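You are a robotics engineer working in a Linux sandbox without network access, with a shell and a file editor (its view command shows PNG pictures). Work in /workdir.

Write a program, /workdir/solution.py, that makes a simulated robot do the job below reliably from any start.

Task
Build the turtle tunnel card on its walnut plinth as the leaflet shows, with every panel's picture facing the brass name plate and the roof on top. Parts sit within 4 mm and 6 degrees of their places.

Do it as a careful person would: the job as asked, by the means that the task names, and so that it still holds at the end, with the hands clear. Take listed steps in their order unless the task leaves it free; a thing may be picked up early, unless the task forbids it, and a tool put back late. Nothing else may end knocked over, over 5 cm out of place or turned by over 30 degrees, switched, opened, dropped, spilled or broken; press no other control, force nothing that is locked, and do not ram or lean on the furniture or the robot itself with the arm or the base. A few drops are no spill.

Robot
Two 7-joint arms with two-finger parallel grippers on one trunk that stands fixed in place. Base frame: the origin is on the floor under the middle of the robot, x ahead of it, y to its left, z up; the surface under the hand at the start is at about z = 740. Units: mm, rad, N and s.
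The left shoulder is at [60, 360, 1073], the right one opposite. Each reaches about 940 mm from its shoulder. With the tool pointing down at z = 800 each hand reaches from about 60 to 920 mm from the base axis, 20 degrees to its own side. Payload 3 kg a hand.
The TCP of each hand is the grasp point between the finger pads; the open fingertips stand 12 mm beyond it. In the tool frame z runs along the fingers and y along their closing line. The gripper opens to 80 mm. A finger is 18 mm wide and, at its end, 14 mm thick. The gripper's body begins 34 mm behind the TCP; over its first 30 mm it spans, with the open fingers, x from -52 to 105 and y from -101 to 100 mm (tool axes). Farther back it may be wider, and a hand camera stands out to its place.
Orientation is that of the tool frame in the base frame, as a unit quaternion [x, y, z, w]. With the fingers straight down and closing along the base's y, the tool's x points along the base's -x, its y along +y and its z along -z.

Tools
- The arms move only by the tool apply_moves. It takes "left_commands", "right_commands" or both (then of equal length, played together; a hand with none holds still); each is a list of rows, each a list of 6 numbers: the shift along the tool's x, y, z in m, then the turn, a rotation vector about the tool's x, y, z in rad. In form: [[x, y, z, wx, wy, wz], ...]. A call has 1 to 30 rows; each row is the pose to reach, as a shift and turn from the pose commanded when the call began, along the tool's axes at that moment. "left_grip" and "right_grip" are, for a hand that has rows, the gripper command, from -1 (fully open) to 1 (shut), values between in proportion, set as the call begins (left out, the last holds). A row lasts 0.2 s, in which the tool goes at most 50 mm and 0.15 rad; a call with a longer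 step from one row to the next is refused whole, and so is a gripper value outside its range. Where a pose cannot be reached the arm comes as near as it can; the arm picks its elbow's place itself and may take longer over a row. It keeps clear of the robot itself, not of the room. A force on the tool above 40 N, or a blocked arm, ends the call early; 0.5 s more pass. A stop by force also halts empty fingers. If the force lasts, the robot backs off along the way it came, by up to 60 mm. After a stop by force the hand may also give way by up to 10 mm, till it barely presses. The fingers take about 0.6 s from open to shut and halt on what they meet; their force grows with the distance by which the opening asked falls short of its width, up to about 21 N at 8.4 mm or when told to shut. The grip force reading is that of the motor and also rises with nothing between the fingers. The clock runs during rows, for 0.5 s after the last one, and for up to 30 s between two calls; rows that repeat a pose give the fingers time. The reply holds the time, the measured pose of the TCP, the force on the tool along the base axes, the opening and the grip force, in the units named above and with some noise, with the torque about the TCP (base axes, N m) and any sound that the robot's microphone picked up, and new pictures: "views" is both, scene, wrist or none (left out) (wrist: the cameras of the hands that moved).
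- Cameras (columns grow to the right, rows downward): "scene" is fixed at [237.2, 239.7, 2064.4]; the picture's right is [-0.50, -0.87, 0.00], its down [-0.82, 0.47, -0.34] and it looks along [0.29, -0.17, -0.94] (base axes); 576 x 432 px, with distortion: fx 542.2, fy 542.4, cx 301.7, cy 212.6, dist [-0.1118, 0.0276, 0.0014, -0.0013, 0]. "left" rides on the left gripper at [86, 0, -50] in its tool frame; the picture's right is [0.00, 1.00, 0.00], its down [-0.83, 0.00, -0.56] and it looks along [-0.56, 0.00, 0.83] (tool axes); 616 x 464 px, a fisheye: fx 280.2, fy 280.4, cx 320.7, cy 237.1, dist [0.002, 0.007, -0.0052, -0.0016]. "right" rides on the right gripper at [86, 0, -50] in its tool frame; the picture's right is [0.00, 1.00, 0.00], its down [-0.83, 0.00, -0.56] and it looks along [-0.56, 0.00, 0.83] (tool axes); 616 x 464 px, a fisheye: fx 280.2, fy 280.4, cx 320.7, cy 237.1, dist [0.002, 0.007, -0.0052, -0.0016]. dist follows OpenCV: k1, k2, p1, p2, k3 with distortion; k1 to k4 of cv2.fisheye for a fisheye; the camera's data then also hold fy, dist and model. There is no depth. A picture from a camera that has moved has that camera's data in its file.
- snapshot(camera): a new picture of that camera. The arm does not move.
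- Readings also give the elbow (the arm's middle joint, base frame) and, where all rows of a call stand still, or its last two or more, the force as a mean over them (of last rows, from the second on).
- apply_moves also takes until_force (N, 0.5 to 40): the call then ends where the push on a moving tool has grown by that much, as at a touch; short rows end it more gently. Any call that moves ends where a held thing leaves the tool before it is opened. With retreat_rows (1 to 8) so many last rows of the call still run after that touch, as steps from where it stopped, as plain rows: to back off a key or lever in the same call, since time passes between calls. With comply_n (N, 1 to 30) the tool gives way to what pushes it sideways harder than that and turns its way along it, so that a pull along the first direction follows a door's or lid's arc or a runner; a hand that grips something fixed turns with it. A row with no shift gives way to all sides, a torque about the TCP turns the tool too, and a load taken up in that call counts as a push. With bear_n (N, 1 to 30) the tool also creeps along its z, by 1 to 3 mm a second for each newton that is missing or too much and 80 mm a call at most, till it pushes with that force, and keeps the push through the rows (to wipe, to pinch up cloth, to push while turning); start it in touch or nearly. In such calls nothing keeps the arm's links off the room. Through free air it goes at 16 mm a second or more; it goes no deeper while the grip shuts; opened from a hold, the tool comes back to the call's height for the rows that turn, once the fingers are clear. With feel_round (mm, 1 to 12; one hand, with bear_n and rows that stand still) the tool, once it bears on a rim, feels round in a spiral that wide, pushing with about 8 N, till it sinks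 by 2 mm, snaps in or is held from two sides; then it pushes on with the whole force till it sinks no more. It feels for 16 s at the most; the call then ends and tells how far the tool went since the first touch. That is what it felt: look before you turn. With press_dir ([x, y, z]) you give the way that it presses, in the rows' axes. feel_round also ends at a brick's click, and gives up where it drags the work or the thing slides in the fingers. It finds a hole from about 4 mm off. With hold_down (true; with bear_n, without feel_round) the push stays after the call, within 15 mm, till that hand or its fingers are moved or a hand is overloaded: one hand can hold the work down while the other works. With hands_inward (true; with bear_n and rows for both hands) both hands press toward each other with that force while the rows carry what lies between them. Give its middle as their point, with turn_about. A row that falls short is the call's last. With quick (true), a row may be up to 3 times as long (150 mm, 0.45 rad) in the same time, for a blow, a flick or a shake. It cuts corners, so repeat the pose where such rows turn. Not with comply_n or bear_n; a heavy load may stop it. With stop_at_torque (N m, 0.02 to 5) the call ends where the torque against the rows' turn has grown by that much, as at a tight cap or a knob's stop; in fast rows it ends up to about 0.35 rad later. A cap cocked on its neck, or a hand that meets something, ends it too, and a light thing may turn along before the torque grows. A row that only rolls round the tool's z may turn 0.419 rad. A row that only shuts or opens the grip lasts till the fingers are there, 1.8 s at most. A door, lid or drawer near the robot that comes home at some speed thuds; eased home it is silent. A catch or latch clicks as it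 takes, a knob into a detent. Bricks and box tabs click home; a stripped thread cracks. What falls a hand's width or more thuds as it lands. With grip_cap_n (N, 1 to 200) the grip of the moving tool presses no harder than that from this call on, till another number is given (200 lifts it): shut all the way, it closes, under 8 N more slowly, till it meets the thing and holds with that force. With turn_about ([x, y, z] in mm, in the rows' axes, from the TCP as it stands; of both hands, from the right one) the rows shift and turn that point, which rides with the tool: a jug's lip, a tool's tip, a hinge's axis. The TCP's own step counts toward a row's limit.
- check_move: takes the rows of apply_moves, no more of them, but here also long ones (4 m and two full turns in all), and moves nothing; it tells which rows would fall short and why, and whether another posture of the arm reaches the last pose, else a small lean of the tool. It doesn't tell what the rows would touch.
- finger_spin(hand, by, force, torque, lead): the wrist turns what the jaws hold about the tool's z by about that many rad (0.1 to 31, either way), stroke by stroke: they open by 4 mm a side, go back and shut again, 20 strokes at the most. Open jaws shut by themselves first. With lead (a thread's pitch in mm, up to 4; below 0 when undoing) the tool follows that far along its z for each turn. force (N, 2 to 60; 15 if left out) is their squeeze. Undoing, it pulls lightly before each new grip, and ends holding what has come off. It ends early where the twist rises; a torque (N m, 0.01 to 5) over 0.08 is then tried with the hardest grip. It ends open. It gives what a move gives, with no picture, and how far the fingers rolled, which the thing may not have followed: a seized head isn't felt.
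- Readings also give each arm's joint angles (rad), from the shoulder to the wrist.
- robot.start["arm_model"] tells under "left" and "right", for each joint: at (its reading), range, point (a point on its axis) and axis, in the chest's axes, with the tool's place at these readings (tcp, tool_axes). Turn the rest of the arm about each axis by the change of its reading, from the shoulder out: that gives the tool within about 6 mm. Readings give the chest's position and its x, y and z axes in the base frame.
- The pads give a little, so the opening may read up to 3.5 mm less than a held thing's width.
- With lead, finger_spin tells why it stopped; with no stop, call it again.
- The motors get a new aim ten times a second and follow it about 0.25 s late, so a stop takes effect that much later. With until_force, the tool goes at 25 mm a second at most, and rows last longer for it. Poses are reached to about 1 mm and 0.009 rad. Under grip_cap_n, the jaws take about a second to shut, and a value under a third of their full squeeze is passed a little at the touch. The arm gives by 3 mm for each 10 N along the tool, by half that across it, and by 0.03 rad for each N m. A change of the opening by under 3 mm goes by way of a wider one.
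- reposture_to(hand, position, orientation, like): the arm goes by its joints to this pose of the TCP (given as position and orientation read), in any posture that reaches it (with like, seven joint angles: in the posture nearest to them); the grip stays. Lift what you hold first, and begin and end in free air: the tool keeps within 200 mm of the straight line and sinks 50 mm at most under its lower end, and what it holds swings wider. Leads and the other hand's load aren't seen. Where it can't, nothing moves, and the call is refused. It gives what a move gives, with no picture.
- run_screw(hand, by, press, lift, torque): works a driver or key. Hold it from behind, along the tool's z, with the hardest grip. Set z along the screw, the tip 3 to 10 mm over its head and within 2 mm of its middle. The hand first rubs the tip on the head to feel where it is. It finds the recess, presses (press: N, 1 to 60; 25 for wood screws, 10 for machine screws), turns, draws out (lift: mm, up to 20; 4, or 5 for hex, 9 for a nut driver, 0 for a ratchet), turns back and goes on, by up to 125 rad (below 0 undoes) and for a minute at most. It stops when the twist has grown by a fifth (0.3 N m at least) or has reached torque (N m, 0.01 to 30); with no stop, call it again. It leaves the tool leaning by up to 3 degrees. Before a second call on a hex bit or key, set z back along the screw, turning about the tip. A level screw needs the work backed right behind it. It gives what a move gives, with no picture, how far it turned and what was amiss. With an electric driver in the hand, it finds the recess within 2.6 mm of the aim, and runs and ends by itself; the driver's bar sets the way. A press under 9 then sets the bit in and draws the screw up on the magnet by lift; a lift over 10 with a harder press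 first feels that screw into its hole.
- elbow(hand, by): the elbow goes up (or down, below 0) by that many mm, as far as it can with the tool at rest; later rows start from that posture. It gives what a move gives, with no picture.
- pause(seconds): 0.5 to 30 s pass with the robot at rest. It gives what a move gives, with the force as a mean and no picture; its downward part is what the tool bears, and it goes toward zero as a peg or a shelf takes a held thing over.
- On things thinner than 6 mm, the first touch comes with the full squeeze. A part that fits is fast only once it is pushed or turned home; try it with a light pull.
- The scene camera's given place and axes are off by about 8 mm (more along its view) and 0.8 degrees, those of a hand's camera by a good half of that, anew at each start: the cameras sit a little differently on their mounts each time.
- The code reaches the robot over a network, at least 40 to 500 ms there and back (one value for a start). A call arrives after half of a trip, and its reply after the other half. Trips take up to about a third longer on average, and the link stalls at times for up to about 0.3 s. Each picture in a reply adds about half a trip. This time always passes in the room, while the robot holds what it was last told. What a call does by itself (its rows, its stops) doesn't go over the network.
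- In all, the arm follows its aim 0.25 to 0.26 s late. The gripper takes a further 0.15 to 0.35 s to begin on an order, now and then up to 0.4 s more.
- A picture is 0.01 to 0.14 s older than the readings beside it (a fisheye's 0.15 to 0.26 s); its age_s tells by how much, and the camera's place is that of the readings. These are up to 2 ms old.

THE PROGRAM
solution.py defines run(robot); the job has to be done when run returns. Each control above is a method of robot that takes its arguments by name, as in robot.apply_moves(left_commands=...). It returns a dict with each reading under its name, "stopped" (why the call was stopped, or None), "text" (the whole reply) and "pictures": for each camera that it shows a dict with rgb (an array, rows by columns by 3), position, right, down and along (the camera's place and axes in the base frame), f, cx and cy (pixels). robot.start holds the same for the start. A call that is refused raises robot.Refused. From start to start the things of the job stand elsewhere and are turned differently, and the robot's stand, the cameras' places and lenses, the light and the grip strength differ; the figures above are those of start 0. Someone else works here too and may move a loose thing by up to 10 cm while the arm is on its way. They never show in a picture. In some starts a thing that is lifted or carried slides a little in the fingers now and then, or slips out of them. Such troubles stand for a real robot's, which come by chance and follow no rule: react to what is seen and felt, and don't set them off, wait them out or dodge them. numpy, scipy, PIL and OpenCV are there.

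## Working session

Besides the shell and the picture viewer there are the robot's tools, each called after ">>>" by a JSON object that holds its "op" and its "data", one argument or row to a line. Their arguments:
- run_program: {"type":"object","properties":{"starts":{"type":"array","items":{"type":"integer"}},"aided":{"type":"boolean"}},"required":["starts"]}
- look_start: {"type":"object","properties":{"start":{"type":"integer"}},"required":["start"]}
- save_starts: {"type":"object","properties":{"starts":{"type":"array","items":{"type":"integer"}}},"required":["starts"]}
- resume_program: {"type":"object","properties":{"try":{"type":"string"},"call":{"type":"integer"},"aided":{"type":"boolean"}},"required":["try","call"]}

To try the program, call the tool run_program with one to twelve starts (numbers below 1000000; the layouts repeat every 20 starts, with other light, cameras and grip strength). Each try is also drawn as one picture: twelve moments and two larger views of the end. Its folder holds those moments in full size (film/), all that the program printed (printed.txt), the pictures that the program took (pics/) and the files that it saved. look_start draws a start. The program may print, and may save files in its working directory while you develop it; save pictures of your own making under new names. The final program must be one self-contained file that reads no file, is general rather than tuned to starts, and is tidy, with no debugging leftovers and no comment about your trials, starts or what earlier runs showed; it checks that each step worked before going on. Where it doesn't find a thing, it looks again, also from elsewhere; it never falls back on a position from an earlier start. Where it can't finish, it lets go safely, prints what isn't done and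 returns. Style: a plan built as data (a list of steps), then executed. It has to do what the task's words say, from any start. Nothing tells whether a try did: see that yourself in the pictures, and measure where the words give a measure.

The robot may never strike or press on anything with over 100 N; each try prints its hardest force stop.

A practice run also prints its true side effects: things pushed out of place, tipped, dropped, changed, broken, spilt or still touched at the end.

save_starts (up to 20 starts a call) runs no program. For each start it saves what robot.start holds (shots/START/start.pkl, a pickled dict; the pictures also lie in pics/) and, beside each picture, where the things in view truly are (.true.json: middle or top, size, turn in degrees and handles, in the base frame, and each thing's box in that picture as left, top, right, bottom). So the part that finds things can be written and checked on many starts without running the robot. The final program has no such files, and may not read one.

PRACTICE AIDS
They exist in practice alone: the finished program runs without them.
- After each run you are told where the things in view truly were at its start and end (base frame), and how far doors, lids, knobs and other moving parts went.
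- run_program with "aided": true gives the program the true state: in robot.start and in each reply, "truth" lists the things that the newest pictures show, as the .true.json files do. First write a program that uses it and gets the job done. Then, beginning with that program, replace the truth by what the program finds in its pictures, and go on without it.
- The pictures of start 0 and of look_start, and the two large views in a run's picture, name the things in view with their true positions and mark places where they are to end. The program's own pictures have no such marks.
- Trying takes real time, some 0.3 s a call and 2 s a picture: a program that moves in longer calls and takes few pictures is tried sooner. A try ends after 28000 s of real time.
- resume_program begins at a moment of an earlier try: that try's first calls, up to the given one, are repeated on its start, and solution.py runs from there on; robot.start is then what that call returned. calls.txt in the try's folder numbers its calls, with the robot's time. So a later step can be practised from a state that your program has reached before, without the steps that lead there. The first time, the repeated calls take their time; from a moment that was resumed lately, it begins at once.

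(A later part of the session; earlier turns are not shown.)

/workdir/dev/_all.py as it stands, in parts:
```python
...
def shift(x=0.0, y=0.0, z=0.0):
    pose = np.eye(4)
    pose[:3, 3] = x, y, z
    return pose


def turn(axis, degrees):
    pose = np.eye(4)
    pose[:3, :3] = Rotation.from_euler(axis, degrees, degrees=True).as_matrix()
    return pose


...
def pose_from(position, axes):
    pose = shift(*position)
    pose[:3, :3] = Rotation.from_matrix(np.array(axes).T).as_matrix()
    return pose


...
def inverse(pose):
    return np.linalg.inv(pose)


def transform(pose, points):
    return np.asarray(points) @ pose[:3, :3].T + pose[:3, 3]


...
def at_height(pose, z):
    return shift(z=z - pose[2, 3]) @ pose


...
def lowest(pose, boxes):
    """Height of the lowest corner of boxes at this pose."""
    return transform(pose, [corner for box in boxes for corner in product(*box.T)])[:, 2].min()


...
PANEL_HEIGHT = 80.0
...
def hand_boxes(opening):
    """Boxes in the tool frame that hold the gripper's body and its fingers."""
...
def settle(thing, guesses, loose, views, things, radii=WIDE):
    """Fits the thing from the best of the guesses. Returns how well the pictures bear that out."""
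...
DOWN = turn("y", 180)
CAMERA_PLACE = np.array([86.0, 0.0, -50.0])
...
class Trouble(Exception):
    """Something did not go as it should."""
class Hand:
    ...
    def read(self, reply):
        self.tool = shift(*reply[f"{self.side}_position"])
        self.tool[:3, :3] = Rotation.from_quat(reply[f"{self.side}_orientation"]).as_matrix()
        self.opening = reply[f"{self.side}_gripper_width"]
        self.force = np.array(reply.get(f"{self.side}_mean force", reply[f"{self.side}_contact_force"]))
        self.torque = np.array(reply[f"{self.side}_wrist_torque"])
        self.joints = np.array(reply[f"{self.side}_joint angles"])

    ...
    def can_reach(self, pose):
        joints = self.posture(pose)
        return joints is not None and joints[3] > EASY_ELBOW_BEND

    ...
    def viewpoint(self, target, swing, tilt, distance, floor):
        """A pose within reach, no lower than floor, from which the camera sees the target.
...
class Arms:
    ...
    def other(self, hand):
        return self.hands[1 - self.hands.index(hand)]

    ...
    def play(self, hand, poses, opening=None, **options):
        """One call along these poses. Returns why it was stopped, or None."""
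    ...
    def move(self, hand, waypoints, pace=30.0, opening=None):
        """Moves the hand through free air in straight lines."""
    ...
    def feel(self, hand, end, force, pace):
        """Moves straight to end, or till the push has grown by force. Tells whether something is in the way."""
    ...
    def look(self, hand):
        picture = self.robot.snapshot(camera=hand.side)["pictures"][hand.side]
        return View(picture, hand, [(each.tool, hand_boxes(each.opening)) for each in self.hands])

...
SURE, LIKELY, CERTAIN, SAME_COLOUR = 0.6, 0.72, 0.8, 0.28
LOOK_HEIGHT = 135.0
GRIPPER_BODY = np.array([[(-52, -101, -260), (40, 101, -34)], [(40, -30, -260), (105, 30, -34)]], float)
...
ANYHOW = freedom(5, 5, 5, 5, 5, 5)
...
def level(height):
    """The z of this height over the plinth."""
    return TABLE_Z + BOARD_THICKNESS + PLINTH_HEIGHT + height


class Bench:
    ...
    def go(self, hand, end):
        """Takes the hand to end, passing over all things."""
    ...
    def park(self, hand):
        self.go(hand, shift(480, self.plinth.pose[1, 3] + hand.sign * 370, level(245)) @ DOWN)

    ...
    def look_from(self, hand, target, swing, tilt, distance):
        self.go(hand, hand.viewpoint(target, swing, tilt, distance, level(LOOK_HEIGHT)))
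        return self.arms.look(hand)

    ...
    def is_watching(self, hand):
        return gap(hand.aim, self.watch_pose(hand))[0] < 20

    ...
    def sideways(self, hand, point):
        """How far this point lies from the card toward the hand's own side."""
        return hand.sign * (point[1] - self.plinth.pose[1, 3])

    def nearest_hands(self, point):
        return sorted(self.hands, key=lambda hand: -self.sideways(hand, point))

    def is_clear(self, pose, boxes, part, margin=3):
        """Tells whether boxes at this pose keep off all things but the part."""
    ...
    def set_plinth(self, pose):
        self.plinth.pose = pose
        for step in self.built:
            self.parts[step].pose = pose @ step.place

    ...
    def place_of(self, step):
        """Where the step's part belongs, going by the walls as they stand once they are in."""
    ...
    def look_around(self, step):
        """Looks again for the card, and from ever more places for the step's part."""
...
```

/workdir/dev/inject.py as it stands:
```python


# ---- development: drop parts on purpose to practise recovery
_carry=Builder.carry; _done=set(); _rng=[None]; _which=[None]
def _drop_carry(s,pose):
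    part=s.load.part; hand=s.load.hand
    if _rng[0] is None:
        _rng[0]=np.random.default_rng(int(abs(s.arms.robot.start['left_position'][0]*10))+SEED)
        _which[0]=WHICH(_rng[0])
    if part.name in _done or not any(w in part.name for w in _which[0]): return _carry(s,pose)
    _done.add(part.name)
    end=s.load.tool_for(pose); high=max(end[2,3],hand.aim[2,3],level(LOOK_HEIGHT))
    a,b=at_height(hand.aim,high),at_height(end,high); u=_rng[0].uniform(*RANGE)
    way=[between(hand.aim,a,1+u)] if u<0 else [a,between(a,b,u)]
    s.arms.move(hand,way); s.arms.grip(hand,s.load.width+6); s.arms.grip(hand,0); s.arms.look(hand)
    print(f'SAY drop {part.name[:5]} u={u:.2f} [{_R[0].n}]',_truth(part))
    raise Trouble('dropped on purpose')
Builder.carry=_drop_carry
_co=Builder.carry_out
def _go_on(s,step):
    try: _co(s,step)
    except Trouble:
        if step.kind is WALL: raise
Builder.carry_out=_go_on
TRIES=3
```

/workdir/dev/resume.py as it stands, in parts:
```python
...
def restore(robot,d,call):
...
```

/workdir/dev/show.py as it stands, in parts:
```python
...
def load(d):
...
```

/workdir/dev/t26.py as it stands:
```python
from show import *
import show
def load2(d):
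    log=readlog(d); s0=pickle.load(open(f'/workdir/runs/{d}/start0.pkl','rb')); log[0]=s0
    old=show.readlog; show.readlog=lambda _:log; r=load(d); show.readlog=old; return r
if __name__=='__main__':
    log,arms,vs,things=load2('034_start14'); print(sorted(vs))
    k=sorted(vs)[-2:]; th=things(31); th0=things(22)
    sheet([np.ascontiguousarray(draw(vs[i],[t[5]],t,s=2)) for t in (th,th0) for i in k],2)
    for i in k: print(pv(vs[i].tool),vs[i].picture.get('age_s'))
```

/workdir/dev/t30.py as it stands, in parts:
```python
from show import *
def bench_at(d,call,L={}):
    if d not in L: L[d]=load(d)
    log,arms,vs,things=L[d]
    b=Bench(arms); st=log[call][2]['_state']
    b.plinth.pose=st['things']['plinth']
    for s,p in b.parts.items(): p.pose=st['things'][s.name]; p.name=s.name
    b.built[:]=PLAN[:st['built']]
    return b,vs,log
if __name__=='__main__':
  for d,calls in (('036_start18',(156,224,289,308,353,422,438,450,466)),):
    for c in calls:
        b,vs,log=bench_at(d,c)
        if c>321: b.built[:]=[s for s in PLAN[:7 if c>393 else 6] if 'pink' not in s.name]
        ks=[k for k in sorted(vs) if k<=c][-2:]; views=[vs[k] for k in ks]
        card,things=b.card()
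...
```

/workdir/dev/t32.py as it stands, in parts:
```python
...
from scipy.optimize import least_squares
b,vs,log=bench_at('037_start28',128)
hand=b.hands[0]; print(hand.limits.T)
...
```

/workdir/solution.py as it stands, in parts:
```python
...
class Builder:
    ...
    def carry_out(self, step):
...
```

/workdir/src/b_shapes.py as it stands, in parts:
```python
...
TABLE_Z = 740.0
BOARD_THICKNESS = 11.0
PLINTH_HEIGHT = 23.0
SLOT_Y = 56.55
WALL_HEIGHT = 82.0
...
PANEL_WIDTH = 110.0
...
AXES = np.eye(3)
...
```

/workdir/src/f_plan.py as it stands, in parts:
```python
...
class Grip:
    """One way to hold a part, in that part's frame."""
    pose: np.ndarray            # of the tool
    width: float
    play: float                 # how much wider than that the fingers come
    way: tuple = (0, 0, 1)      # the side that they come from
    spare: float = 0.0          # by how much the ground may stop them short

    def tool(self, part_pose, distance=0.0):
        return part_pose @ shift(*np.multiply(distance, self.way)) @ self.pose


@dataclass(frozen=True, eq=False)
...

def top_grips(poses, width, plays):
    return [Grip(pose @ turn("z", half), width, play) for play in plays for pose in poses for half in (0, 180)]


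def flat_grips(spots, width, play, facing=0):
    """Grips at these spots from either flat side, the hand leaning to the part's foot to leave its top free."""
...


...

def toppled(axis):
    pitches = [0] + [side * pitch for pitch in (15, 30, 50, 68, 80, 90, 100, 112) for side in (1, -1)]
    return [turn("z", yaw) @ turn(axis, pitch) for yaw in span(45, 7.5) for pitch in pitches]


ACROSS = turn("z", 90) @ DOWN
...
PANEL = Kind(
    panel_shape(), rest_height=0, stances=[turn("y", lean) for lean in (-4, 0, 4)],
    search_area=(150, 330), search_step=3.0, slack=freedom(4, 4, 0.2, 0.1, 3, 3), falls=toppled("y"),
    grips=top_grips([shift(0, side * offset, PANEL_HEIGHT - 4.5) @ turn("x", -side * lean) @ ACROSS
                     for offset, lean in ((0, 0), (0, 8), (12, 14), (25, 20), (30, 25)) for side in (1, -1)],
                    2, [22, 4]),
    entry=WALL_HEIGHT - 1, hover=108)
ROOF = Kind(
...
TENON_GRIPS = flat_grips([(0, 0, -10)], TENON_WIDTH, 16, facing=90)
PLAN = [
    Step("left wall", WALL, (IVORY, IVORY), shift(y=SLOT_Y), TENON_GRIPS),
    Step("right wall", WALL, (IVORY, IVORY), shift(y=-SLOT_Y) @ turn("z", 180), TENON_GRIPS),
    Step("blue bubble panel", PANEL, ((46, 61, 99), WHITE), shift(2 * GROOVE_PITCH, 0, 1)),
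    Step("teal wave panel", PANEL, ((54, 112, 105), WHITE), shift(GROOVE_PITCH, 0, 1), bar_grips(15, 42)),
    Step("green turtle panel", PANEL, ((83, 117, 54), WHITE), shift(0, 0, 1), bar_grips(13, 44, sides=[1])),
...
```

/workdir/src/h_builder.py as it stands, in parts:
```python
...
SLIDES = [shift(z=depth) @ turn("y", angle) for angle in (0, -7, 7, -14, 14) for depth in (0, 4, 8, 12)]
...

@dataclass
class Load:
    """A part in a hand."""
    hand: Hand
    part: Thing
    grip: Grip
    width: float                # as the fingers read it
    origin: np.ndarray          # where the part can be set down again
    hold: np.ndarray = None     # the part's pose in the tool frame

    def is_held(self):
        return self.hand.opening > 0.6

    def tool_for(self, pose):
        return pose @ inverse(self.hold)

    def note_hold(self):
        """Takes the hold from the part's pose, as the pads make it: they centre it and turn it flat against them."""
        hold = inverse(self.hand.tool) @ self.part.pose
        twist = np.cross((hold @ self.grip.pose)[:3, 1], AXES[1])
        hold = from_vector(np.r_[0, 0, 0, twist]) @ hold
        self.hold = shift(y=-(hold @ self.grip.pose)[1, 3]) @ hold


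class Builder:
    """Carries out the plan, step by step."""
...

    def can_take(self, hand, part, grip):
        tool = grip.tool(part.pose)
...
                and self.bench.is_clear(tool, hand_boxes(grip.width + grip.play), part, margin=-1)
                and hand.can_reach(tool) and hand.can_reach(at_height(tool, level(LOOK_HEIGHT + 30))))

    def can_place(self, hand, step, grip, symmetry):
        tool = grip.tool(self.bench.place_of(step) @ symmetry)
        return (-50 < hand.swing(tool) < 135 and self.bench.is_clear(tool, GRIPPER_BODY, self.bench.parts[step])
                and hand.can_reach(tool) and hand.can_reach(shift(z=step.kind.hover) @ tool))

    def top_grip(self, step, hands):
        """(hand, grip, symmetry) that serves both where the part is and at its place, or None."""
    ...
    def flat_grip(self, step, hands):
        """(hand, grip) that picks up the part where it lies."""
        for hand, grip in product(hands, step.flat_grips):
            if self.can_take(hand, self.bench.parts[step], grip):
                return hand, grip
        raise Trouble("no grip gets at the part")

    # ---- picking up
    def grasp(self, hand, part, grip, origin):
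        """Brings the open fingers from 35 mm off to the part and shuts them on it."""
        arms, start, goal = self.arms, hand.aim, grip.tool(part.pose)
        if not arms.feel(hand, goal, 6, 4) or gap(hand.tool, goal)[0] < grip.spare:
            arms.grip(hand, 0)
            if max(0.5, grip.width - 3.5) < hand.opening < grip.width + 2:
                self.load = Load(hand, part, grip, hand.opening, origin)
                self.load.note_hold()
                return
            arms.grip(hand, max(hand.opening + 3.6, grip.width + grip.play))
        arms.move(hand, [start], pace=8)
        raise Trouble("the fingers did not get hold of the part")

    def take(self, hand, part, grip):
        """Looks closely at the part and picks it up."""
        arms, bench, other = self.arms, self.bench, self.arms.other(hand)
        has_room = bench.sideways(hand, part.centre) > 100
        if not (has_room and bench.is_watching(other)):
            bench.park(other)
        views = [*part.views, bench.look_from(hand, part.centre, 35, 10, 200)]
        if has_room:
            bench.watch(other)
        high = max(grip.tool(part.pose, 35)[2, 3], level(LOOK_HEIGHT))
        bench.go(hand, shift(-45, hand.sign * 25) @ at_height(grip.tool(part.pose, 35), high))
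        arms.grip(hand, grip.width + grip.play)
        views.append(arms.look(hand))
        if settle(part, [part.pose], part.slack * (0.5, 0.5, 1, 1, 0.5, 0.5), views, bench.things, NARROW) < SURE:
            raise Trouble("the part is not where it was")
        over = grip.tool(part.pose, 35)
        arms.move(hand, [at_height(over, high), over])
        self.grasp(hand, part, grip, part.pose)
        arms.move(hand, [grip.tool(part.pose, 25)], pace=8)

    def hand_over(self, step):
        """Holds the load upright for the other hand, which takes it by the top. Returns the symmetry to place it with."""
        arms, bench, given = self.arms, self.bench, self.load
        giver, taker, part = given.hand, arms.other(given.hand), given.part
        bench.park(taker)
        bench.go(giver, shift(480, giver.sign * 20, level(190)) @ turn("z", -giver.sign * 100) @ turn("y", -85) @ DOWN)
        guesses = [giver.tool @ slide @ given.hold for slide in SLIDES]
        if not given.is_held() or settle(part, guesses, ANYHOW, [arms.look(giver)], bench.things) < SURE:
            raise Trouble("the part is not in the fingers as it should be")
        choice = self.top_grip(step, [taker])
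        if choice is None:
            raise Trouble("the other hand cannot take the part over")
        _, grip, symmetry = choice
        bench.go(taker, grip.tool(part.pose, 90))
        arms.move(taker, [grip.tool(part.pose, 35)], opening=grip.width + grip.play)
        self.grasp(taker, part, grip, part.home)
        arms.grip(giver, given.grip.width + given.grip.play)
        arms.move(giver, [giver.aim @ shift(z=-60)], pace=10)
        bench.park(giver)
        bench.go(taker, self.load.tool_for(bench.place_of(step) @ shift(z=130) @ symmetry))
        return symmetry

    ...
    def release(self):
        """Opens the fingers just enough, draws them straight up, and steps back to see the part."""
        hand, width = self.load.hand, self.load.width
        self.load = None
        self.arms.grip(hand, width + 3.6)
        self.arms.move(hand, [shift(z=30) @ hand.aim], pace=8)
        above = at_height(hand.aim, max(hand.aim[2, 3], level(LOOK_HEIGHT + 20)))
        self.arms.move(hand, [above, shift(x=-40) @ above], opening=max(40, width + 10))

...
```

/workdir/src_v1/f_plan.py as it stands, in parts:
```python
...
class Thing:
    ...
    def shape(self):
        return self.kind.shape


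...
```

```bash
cd /workdir; python - <<'E'
def sub(f,a,b,n=1):
    s=open(f).read(); assert s.count(a)>=1,(f,a); open(f,'w').write(s.replace(a,b) if n==0 else s.replace(a,b,n))
sub('src/b_shapes.py','BOARD_THICKNESS = 11.0\n','BOARD_THICKNESS = 11.0\nBOARD_LENGTH = 620.0\n')
f='src/h_builder.py'
sub(f,'''

@dataclass
class Load:''','''SCOOP_HEIGHT, SCOOP_LEAN, OVERHANG = 25.0, 40.0, 19.0


def edge_frame(panel, side, height):
    """A level frame on a side edge of a panel that lies flat, with y pointing away from the panel."""
    away = side * panel.pose[:3, 1] * (1, 1, 0)
    away /= np.linalg.norm(away)
    return pose_from(transform(panel.pose, (0, side * PANEL_WIDTH / 2, height)), [np.cross(away, AXES[2]), away, AXES[2]])


def fingertip_at(frame, panel, lean, opening):
    """The tool with a pad's tip at the frame's origin, leaning to its y, the camera toward the panel's foot."""
    swing = 0 if frame[:3, 0] @ panel.pose[:3, 2] > 0 else 180
    return frame @ turn("x", -lean) @ shift(0, -opening / 2, 12) @ turn("z", swing) @ DOWN


@dataclass
class Load:''')
sub(f,'''    def can_take(self, hand, part, grip):
        tool = grip.tool(part.pose)
        return (lowest(tool, GRIPPER_BODY) > level(-PLINTH_HEIGHT) and tool[2, 2] < -0.6
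                and self.bench.is_clear(tool, GRIPPER_BODY, part)
                and self.bench.is_clear(tool, hand_boxes(grip.width + grip.play), part, margin=-1)
                and hand.can_reach(tool) and hand.can_reach(at_height(tool, level(LOOK_HEIGHT + 30))))
''','''    def has_room(self, hand, part, tool, opening):
        return (self.bench.is_clear(tool, GRIPPER_BODY, part)
                and self.bench.is_clear(tool, hand_boxes(opening), part, margin=-1)
                and hand.can_reach(tool) and hand.can_reach(at_height(tool, level(LOOK_HEIGHT + 30))))

    def can_take(self, hand, part, grip):
        tool = grip.tool(part.pose)
        return (lowest(tool, GRIPPER_BODY) > level(-PLINTH_HEIGHT) and tool[2, 2] < -0.6
                and self.has_room(hand, part, tool, grip.width + grip.play))
''')
sub(f,'''        """(hand, grip) that picks up the part where it lies."""
        for hand, grip in product(hands, step.flat_grips):
            if self.can_take(hand, self.bench.parts[step], grip):
                return hand, grip
        raise Trouble("no grip gets at the part")
''','''        """(hand, grip) that picks up the part where it lies, or None."""
        for hand, grip in product(hands, step.flat_grips):
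            if self.can_take(hand, self.bench.parts[step], grip):
                return hand, grip
        return None
''')
sub(f,'''        has_room = bench.sideways(hand, part.centre) > 100
        if not (has_room and bench.is_watching(other)):
            bench.park(other)
        views = [*part.views, bench.look_from(hand, part.centre, 35, 10, 200)]
        if has_room:
''','''        is_aside = bench.sideways(hand, part.centre) > 100
        if not (is_aside and bench.is_watching(other)):
            bench.park(other)
        views = [*part.views, bench.look_from(hand, part.centre, 35, 10, 200)]
        if is_aside:
''')
sub(f,'''    def hand_over(self, step):''','''    def push_out(self, hand, panel, side, distance):
        """Pushes a panel that lies flat by this distance, its given side edge going first."""
        frames = [edge_frame(panel, -side, height) for height in (40, 34, 28)]
        tools = [fingertip_at(frame @ shift(0, 22, -4), panel, -5, 0) for frame in frames]
        tool = next((tool for tool in tools if self.has_room(hand, panel, tool, 0)), None)
        if tool is None:
            raise Trouble("no finger gets behind the panel")
        way = -frames[0][:3, 1]
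        self.bench.go(hand, shift(z=30) @ tool)
        self.arms.grip(hand, 0)
        self.arms.feel(hand, tool, 3, 3)
        self.arms.feel(hand, shift(*way * (distance + 7.5)) @ shift(z=0.5) @ hand.aim, 4, 4)
        self.arms.move(hand, [shift(*way * -4) @ hand.aim, shift(z=40) @ hand.aim], pace=8)
        self.arms.grip(hand, 80)

    def scoop(self, hand, panel, side):
        """Gets a pad under the side edge that overhangs the board, swings the panel up on it, and pinches it."""
        def tool(away, up, opening=80):
            return fingertip_at(frame @ shift(0, away, up), panel, SCOOP_LEAN, opening)

        arms, frame = self.arms, edge_frame(panel, side, SCOOP_HEIGHT)
        if not self.has_room(hand, panel, tool(6, -10), 80):
            raise Trouble("no finger gets under the panel")
        self.bench.go(hand, tool(6, 15))
        arms.feel(hand, tool(6, -12), 3, 2)
        frame = shift(z=hand.aim[2, 3] - tool(6, 0)[2, 3] + 0.3) @ frame
        angles = np.radians([0, 3, 9, 17, 26, 35, 42, 46, 46])
        ups = PANEL_WIDTH * np.sin(angles)
        # Running ahead of the arc keeps the pad pressed against the edge.
        aways = -8 - PANEL_WIDTH * (1 - np.cos(angles)) - np.minimum(0.4 * ups, 4 + 0.1 * ups)
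        arms.play(hand, [tool(0, 0)] + [tool(away, up) for away, up in zip(aways, ups)])
        for opening in (80, 60, 40, 20, 8, 0, 0):
            arms.play(hand, [tool(aways[-1] - 4, ups[-1] - 4.5, opening)] * 3, opening)
        if not 0.6 < hand.opening < 4:
            raise Trouble("the fingers did not get hold of the part")
        grip = edge_grip(side, SCOOP_HEIGHT)
        self.load = Load(hand, panel, grip, hand.opening, panel.home, inverse(grip.pose))

    def take_over_board_end(self, step, hand):
        """Picks up a panel that lies flat by way of the board's end."""
        def outer_edge():
            """The side of the panel that points there, how squarely, and by how much it overhangs."""
            outward = hand.sign * bench.plinth.pose[:3, 1] @ panel.pose[:3, 1]
            edge = edge_frame(panel, np.sign(outward), SCOOP_HEIGHT)
            return np.sign(outward), abs(outward), bench.sideways(hand, edge[:3, 3]) - BOARD_LENGTH / 2

        bench, panel = self.bench, self.bench.parts[step]
        bench.park(self.arms.other(hand))
        for _ in range(3):
            side, squareness, overhang = outer_edge()
            if squareness < 0.6 or abs(panel.pose[2, 0]) < 0.8:
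                break
            if overhang > OVERHANG - 5:
                return self.scoop(hand, panel, side)
            self.push_out(hand, panel, side, (OVERHANG - overhang) / squareness)
            bench.look_around(step)
        raise Trouble("no grip gets at the part")

    def hand_over(self, step):''')
sub(f,'''        if choice is None:
            hand, grip = self.flat_grip(step, hands)
            self.take(hand, part, grip)
            return self.hand_over(step)
        hand, grip, symmetry = choice
        self.take(hand, part, grip)
        part.home = part.pose
        return symmetry
''','''        if choice is not None:
            hand, grip, symmetry = choice
            self.take(hand, part, grip)
            part.home = part.pose
            return symmetry
        choice = self.flat_grip(step, hands)
        if choice is not None:
            self.take(choice[0], part, choice[1])
        elif step.kind is PANEL:
            self.take_over_board_end(step, hands[0])
        else:
            raise Trouble("no grip gets at the part")
        return self.hand_over(step)
''')
sub(f,'''        guesses = [giver.tool @ slide @ given.hold for slide in SLIDES]
        if not given.is_held() or settle(part, guesses, ANYHOW, [arms.look(giver)], bench.things) < SURE:
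''','''        guesses = [giver.tool @ slide @ given.hold for slide in SLIDES]
        views = [arms.look(giver), bench.look_from(taker, transform(guesses[0], part.shape.centre), 20, 25, 260)]
        if not given.is_held() or settle(part, guesses, ANYHOW, views, bench.things) < SURE:
''')
sub('src/f_plan.py','''def toppled(axis):''','''def edge_grip(side, height):
    """The grip on a panel's side edge, with the camera toward its foot."""
    place = (0, side * (PANEL_WIDTH / 2 + 4), height)
    return Grip(pose_from(place, [-AXES[2], side * AXES[0], -side * AXES[1]]), 2, 12, way=(0, side, 0))


def toppled(axis):''')
E
cd dev; cat > t33.py <<'E'
from t30 import *
b,vs,log=bench_at('037_start28',128)
for gi in (0,1):
    giver,taker=b.hands[gi],b.hands[1-gi]
    G=shift(480, giver.sign * 20, level(190)) @ turn("z", -giver.sign * 100) @ turn("y", -85) @ DOWN
    for g in (edge_grip(giver.sign,25),PLAN[4].flat_grips[0],TENON_GRIPS[0]):
        P=G@inverse(g.pose); c=transform(P,(0,0,40))
        for sw,tl in ((20,25),(60,25),(0,10)):
            V=taker.viewpoint(c,sw,tl,260,level(135)); cam=transform(V,CAMERA_PLACE)
            print(giver.side,'part',pv(P),'taker',pv(V),'cam in part',transform(inverse(P),cam))
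E
python t33.py
```

```text
left part [470.17 -35.74 933.95   5.     0.   -10.  ] taker [ 363.97 -101.5  1099.54  170.78   23.34 -161.91] cam in part [-176.31 -120.73  188.07]
left part [470.17 -35.74 933.95   5.     0.   -10.  ] taker [ 386.76 -128.57 1100.28 -168.97   22.58 -117.79] cam in part [-105.16 -180.22  195.07]
left part [470.17 -35.74 933.95   5.     0.   -10.  ] taker [ 388.83  -58.09 1128.62  173.2     7.35  179.56] cam in part [-165.61  -36.69  237.01]
left part [ 433.01   32.82  920.05    0.     11.   -100.  ] taker [ 332.81  -44.3  1086.68  167.2    21.66 -162.46] cam in part [ 111.34 -166.99  205.23]
left part [ 433.01   32.82  920.05    0.     11.   -100.  ] taker [ 355.57  -71.66 1084.41 -172.8    24.   -118.47] cam in part [170.86 -95.34 211.18]
left part [ 433.01   32.82  920.05    0.     11.   -100.  ] taker [ 353.91    3.47 1115.26  172.19    6.27  179.57] cam in part [  18.41 -161.31  243.04]
left part [478.99  14.25 973.05 -11.     0.   170.  ] taker [ 374.54  -58.52 1138.63  169.35   22.75 -162.15] cam in part [172.83 107.36 201.83]
left part [478.99  14.25 973.05 -11.     0.   170.  ] taker [ 397.53  -85.96 1138.15 -170.54   23.25 -118.05] cam in part [101.14 166.51 212.13]
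left part [478.99  14.25 973.05 -11.     0.   170.  ] taker [ 397.98  -13.32 1167.54  172.81    6.96  179.56] cam in part [164.06  16.91 240.96]
right part [470.17  35.74 933.95  -5.     0.    10.  ] taker [ 363.96  101.48 1099.54 -170.78   23.34  161.91] cam in part [-176.32  120.71  188.06]
right part [470.17  35.74 933.95  -5.     0.    10.  ] taker [ 386.74  128.55 1100.28  168.96   22.57  117.79] cam in part [-105.18  180.2   195.08]
right part [470.17  35.74 933.95  -5.     0.    10.  ] taker [ 388.83   58.09 1128.62 -173.2     7.35 -179.56] cam in part [-165.62   36.68  237.  ]
right part [528.54 -15.98 920.05   0.    11.   100.  ] taker [ 421.52   53.75 1085.03 -170.83   23.36  161.9 ] cam in part [104.48 176.44 199.81]
right part [528.54 -15.98 920.05   0.    11.   100.  ] taker [ 444.8    81.45 1085.68  169.21   22.69  117.83] cam in part [163.58 104.55 212.91]
right part [528.54 -15.98 920.05   0.    11.   100.  ] taker [ 446.34   10.3  1114.08 -173.25    7.4  -179.56] cam in part [ 15.75 165.81 239.61]
right part [478.99 -14.25 973.05 -11.     0.    10.  ] taker [ 374.53   58.5  1138.62 -169.36   22.75  162.15] cam in part [-172.85  107.35  201.82]
right part [478.99 -14.25 973.05 -11.     0.    10.  ] taker [ 397.52   85.94 1138.15  170.53   23.24  118.05] cam in part [-101.16  166.49  212.14]
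right part [478.99 -14.25 973.05 -11.     0.    10.  ] taker [ 397.98   13.32 1167.54 -172.81    6.97 -179.56] cam in part [-164.07   16.91  240.95]
```

```bash
cd /workdir; cat > dev/x27.py <<'E'
def _run(robot):
    B=restore(robot,'040_start16',40); b=B.bench
    b.built[:]=PLAN[:2]
    B.carry_out(PLAN[2]); print('SAY done',_R[0].n)
E
cat src/*.py dev/rec.py dev/resume.py dev/x27.py > solution.py
```

```text
(no output)
```

>>> {"op": "resume_program", "data": {
  "try": "040_start16",
  "call": 138,
  "aided": true
}}

```text
start 16: the program ran to its end; ended at 455 s after 66 calls; force stops 0; side effects: none; picture: runs/048_start16/film.png
truly, at the start (base frame, mm): grooved side wall middle [722.0, 104.0, 805.0], turned -90.0 degrees; grooved side wall middle [722.0, -144.0, 805.0], turned 90.0 degrees; cream window panel middle [770.0, -252.0, 791.0], turned -90.0 degrees; pink coral panel middle [589.0, 212.0, 791.0], turned -90.0 degrees; green turtle panel middle [770.0, 212.0, 791.0], turned -90.0 degrees; teal wave panel middle [700.0, -252.0, 791.0], turned -90.0 degrees; blue bubble panel middle [680.0, 212.0, 791.0], turned -90.0 degrees; walnut roof middle [587.0, -310.0, 764.0], turned -161.0 degrees; walnut plinth middle [680.0, -20.0, 763.0], turned -90.0 degrees; tunnel card board middle [677.0, -20.0, 752.0], turned -90.0 degrees
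truly, at the end (base frame, mm): grooved side wall middle [687.0, 37.0, 813.0], turned -90.0 degrees; grooved side wall middle [687.0, -76.0, 813.0], turned 90.0 degrees; cream window panel middle [770.0, -252.0, 791.0], turned -90.0 degrees; pink coral panel middle [589.0, 212.0, 791.0], turned -90.0 degrees; green turtle panel middle [770.0, 212.0, 791.0], turned -90.0 degrees; teal wave panel middle [700.0, -252.0, 791.0], turned -90.0 degrees; blue bubble panel middle [656.0, 212.0, 792.0], turned -90.0 degrees; walnut roof middle [587.0, -310.0, 764.0], turned -161.0 degrees
[1] TROUBLE no finger gets behind the panel
[21] TROUBLE no grip gets at the part
[42] TROUBLE no grip gets at the part
[63] TROUBLE no grip gets at the part
[66] TROUBLE the blue bubble panel could not be placed
Stopped CRASH Trouble('the blue bubble panel could not be placed')
```

```bash
cd /workdir; cut -c1-200 runs/048_start16/trace.txt | head -30
```

```text
   [1] TROUBLE no finger gets behind the panel
blue bubble panel: no finger gets behind the panel.
   [11] settle card       [687.59 -19.38 774.55  -0.01   0.    -0.17] sup 0.90 col 0.46 moved [0.33 0.15]
   [11] measure blue bubbl [36.37 -0.12  2.04 -0.33  0.55  0.13] sup 0.25 moved [1.11 0.65] col 0.00 plinth [687.59 -19.38  -0.17]
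   [21] settle blue bubbl [-47.25 231.78 -23.67  -0.02  -6.86   0.06] sup 0.56 col 0.22 moved [5.35 2.86]
   [21] settle blue bubbl [ -3.8  231.45 -14.49   0.   -40.17   0.11] sup 0.97 col 0.69 moved [39.14 36.17] c [658.68 212.11 790.59] [([656.0, 212.0, 792.0], -90.0, 41)]
   [21] TROUBLE no grip gets at the part
blue bubble panel: no grip gets at the part.
   [32] settle card       [687.4  -19.22 774.55  -0.01   0.    -0.25] sup 0.90 col 0.47 moved [0.24 0.08]
   [32] measure blue bubbl [35.59 -0.    0.14 -0.43 -0.58  0.21] sup 0.13 moved [0.95 0.75] col 0.00 plinth [687.4  -19.22  -0.25]
   [42] settle blue bubbl [-50.64 229.84 -23.3   -0.04  -2.31   0.44] sup 0.56 col 0.29 moved [3.23 1.75]
   [42] settle blue bubbl [ -4.55 230.94 -14.76  -0.19 -40.08   0.31] sup 0.98 col 0.70 moved [44.33 36.08] c [658.1  211.84 790.37] [([656.0, 212.0, 792.0], -90.0, 41)]
   [42] TROUBLE no grip gets at the part
blue bubble panel: no grip gets at the part.
   [53] settle card       [687.36 -19.05 774.55  -0.01   0.    -0.23] sup 0.90 col 0.48 moved [0.18 0.01]
   [53] measure blue bubbl [36.14 -0.    0.98  0.11 -0.24  0.03] sup 0.19 moved [0.14 0.27] col 0.00 plinth [687.36 -19.05  -0.23]
   [63] settle blue bubbl [-51.17 229.32 -23.33  -0.05  -2.     0.34] sup 0.57 col 0.23 moved [3.45 2.03]
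   [63] settle blue bubbl [ -4.33 230.74 -14.78  -0.23 -40.09   0.32] sup 1.00 col 0.71 moved [44.52 36.09] c [658.22 211.83 790.35] [([656.0, 212.0, 792.0], -90.0, 41)]
   [63] TROUBLE no grip gets at the part
blue bubble panel: no grip gets at the part.
   [66] TROUBLE the blue bubble panel could not be placed
Traceback (most recent call last):
  File "solution.py", line 1450, in run
    try: _run(_R[0])
         ~~~~^^^^^^^
  File "solution.py", line 1489, in _run
    B.carry_out(PLAN[2]); print('SAY done',_R[0].n)
    ~~~~~~~~~~~^^^^^^^^^
  File "solution.py", line 1369, in carry_out
    raise Trouble(f"the {step.name} could not be placed")
```

View /workdir/runs/048_start16/film.png

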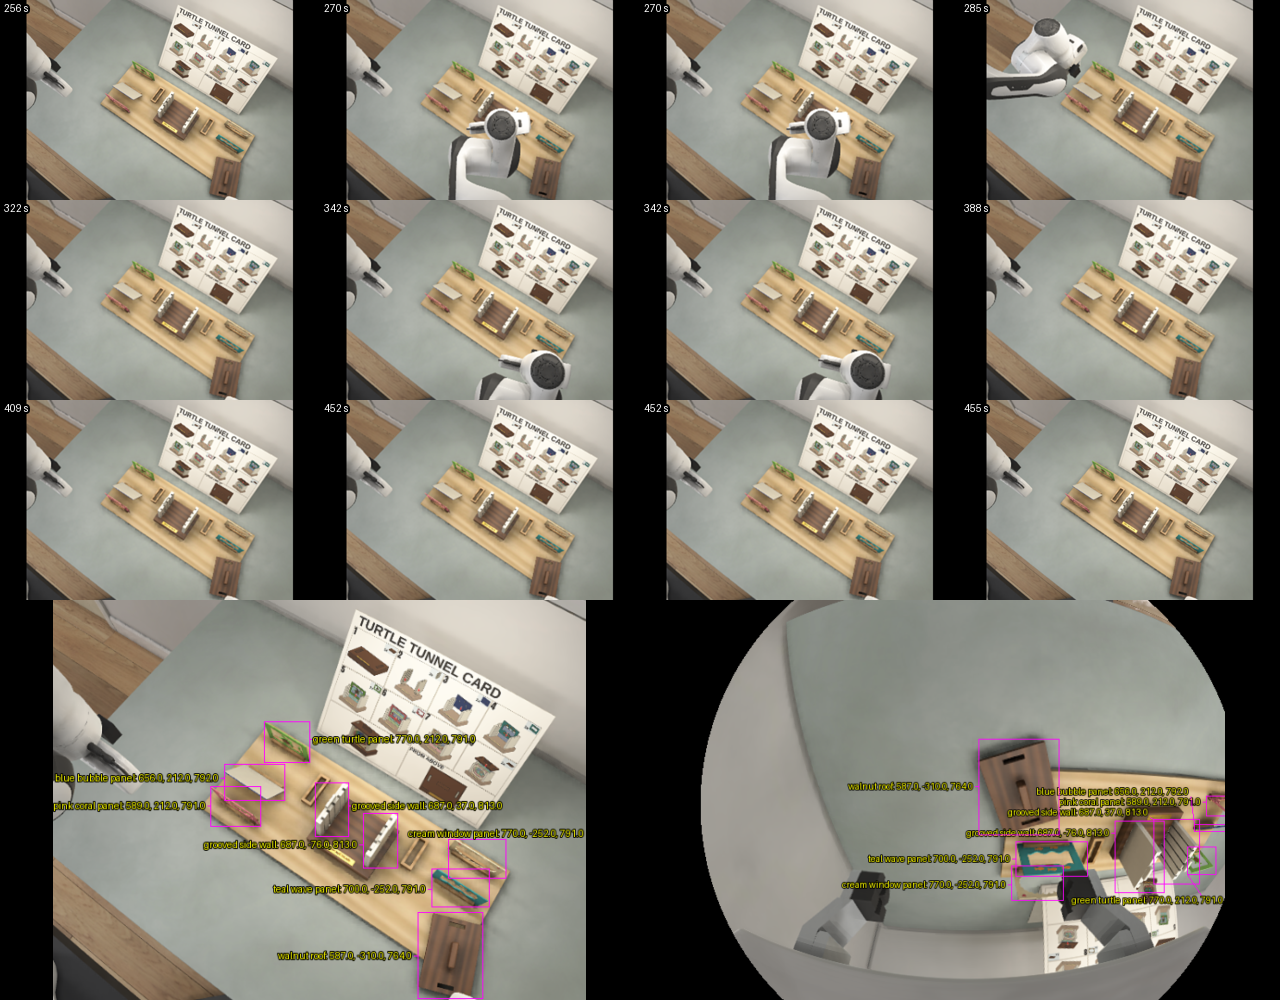

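```bash
cd /workdir; python - <<'E'
def sub(f,a,b,n=1):
    s=open(f).read(); assert s.count(a)>=1,(f,a); open(f,'w').write(s.replace(a,b) if n==0 else s.replace(a,b,n))
f='src/f_plan.py'
sub(f,'''    spare: float = 0.0          # by how much the ground may stop them short

    def tool(self, part_pose, distance=0.0):
        return part_pose @ shift(*np.multiply(distance, self.way)) @ self.pose
''','''    spare: float = 0.0          # by how much the ground may stop them short
    slant: float = 0.0          # degrees by which the pads turn the part as they shut

    def tool(self, part_pose, distance=0.0):
        return part_pose @ shift(*np.multiply(distance, self.way)) @ self.pose @ turn("x", self.slant)
''')
sub(f,'''def top_grips(poses, width, plays):
    return [Grip(pose @ turn("z", half), width, play) for play in plays for pose in poses for half in (0, 180)]
''','''def top_grips(poses, width, plays, slants=(0,)):
    return [Grip(pose @ turn("z", half), width, play, slant=slant)
            for play in plays for slant in slants for pose in poses for half in (0, 180)]
''')
sub(f,'''                    2, [22, 4]),''','''                    2, [22, 4])
    + top_grips([shift(z=PANEL_HEIGHT - 3) @ ACROSS], 2, [32], slants=(15, -15, 28, -28, 40, -40)),''')
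f='src/h_builder.py'
sub(f,'''        tool = grip.tool(self.bench.place_of(step) @ symmetry)
''','''        tool = self.bench.place_of(step) @ symmetry @ grip.pose
''')
sub(f,'''    width: float                # as the fingers read it
''','')
sub(f,'''twist = np.cross((hold @ self.grip.pose)[:3, 1], AXES[1])''','''twist = np.arcsin(np.cross((hold @ self.grip.pose)[:3, 1], AXES[1]))''')
sub(f,'''hand.opening < grip.width + 2:
                self.load = Load(hand, part, grip, hand.opening, origin)''','''hand.opening < grip.width + 0.6 * grip.play:
                self.load = Load(hand, part, grip, origin)''')
sub(f,'''Load(hand, panel, grip, hand.opening, panel.home, inverse(grip.pose))''','''Load(hand, panel, grip, panel.home, inverse(grip.pose))''')
sub(f,'''        hand, width = self.load.hand, self.load.width
''','''        hand, width = self.load.hand, self.load.hand.opening
''')
sub(f,'''        tools = [fingertip_at(frame @ shift(0, 22, -4), panel, -5, 0) for frame in frames]
''','''        tools = [fingertip_at(frame @ shift(0, 22, -4), panel, -lean, 0) for lean in (5, 12, 20) for frame in frames]
''')
sub('dev/inject.py','s.load.width+6','hand.opening+6')
E
cd dev; cat > t34.py <<'E'
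from t30 import *
import t26,t30
t30.load=t26.load2
def plan(b,step):
    B=Builder.__new__(Builder); B.arms=b.arms; B.bench=b; part=b.parts[step]
    hands=b.nearest_hands(part.centre); ch=B.top_grip(step,hands)
    if ch: return ('top',ch[0].side,pv(ch[1].pose),ch[1].slant,ch[1].play)
    ch=B.flat_grip(step,hands)
    if ch: return ('flat',ch[0].side,pv(ch[1].pose))
    hand=hands[0]; side=hand.sign
    ok=[(lean,h) for lean in (5,12,20) for h in (40,34,28) if B.has_room(hand,part,fingertip_at(edge_frame(part,-side,h)@shift(0,22,-4),part,-lean,0),0)]
    p=part.pose; part.pose=shift(y=side*42)@p
    sc=B.has_room(hand,part,fingertip_at(edge_frame(part,side,25)@shift(0,6,-10),part,40,80),80); part.pose=p
    return ('push',ok[:2],sc)
if __name__=='__main__':
  b,vs,log=bench_at('040_start16',40); b.built[:]=PLAN[:2]
  homes={s:b.parts[s].pose for s in PLAN}; homes[PLAN[2]]=b.plinth.pose@shift(-4,232,-23)
  for k in range(2,7):
    step=PLAN[k]; b.built[:]=PLAN[:k]; b.set_plinth(b.plinth.pose)
    h=shift(*homes[step][:3,3])
    for a in (-100,-70,-55,-41,-25,25,41,55,70,100):
        b.parts[step].pose=h@shift(z=13 if abs(a)>50 else 8)@turn('y',a)
        print(step.name[:5],a,*plan(b,step))
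E
python t34.py
```

```text
blue  -100 push [(20, 34), (20, 28)] True
blue  -70 push [(20, 40), (20, 34)] True
blue  -55 push [(20, 40), (20, 34)] True
blue  -41 top left [  0.   0.  77. 180.   0.  90.] 28 32
blue  -25 top left [  0.   0.  77. 180.   0.  90.] 15 32
blue  25 top left [  0.    0.   75.5 180.    0.   90. ] 0 22
blue  41 push [(12, 40), (12, 34)] True
blue  55 top left [  0.   0.  77. 180.   0.  90.] -40 32
blue  70 push [(12, 28), (20, 28)] True
blue  100 push [] True
teal  -100 push [] True
teal  -70 top right [  0.   0.  77. 180.   0. -90.] -40 32
teal  -55 top right [  0.   0.  77. 180.   0. -90.] -28 32
teal  -41 top right [  0.    0.   75.5 180.   -8.  -90. ] 0 22
teal  -25 top right [  0.    0.   75.5 180.    0.  -90. ] 0 22
teal  25 push [] True
teal  41 top right [  0.   0.  77. 180.   0. -90.] 28 32
teal  55 top right [  0.   0.  77. 180.   0. -90.] 40 32
teal  70 push [] True
teal  100 push [] True
green -100 flat left [  4.   48.5  44.    0.   84.  180. ]
green -70 flat left [  4.   48.5  44.    0.   84.  180. ]
green -55 top left [  0.   0.  77. 180.   0.  90.] 40 32
green -41 top left [  0.   0.  77. 180.   0.  90.] 15 32
green -25 top left [  0.    0.   75.5 180.    0.   90. ] 0 22
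green 25 top left [  0.   0.  77. 180.   0.  90.] -28 32
green 41 top left [  0.   0.  77. 180.   0.  90.] -40 32
green 55 push [(5, 40), (5, 34)] True
green 70 flat left [-4.  48.5 44.   0.  84.   0. ]
green 100 flat left [-4.  48.5 44.   0.  84.   0. ]
pink  -100 flat left [  4. -49.  53.   0.  84. 180.]
pink  -70 top left [  0.   0.  77. 180.   0.  90.] 40 32
pink  -55 top left [  0.   0.  77. 180.   0.  90.] 28 32
pink  -41 top left [  0.    0.   75.5 180.   -8.   90. ] 0 22
pink  -25 top left [  0.    0.   75.5 180.    0.   90. ] 0 22
pink  25 top left [  0.    0.   75.5 180.    0.   90. ] 0 22
pink  41 top left [  0.    0.   75.5 180.    0.   90. ] 0 22
pink  55 top left [  0.   0.  77. 180.   0.  90.] -15 32
pink  70 top left [  0.   0.  77. 180.   0.  90.] -40 32
pink  100 flat left [ -4. -49.  53.   0.  84.   0.]
cream -100 flat right [  4.   49.5  43.    0.   84.  180. ]
cream -70 top right [  0.   0.  77. 180.   0. -90.] -40 32
cream -55 top right [  0.   0.  77. 180.   0. -90.] -15 32
cream -41 top right [  0.    0.   75.5 180.    0.  -90. ] 0 22
cream -25 top right [  0.    0.   75.5 180.    0.  -90. ] 0 22
cream 25 top right [  0.   0.  77. 180.   0. -90.] 28 32
cream 41 top right [  0.   0.  77. 180.   0. -90.] 40 32
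cream 55 push [(5, 40), (5, 34)] True
cream 70 flat right [-4.  49.5 43.   0.  84.   0. ]
cream 100 flat right [-4.  49.5 43.   0.  84.   0. ]
```

```bash
cd /workdir; ls; ls src dev; wc -l src/*.py; ls runs | tail -20
```

```text
dev
pics
runs
shots
solution.py
src
src_v1
start0
truth.py
dev:
_all.py
base.py
cfg.py
common.py
ex1.py
ex2.py
ex3.py
ex4.py
fit1.py
fit2.py
inject.py
mont.py
rec.py
resume.py
show.py
src_v1
sumry.py
t1.py
t10.py
t11.py
t12.py
t13.py
t14.py
t2.py
t20.py
t21.py
t22.py
t23.py
t24.py
t25.py
t26.py
t27.py
t3.py
t30.py
t31.py
t32.py
t33.py
t34.py
t4.py
t5.py
t6.py
t7.py
t8.py
t9.py
variant
vis.py
x1.py
x10.py
x11.py
x12.py
x13.py
x14.py
x15.py
x2.py
x20.py
x21.py
x22.py
x23.py
x24.py
x25.py
x26.py
x27.py
x3.py
x4.py
x5.py
x6.py
x7.py
x8.py
x9.py

src:
a_geometry.py
b_shapes.py
c_vision.py
d_search.py
e_motion.py
f_plan.py
g_bench.py
h_builder.py
   89 src/a_geometry.py
  146 src/b_shapes.py
  157 src/c_vision.py
   77 src/d_search.py
  200 src/e_motion.py
  109 src/f_plan.py
  271 src/g_bench.py
  337 src/h_builder.py
 1386 total
031_start14
032_start14
033_start14
034_start14
035_start14
036_start16
036_start18
037_start27
037_start28
038_start28
039_start28
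040_start16
041_start16
042_start16
043_start16
044_start16
045_start16
046_start16
047_start16
048_start16
```

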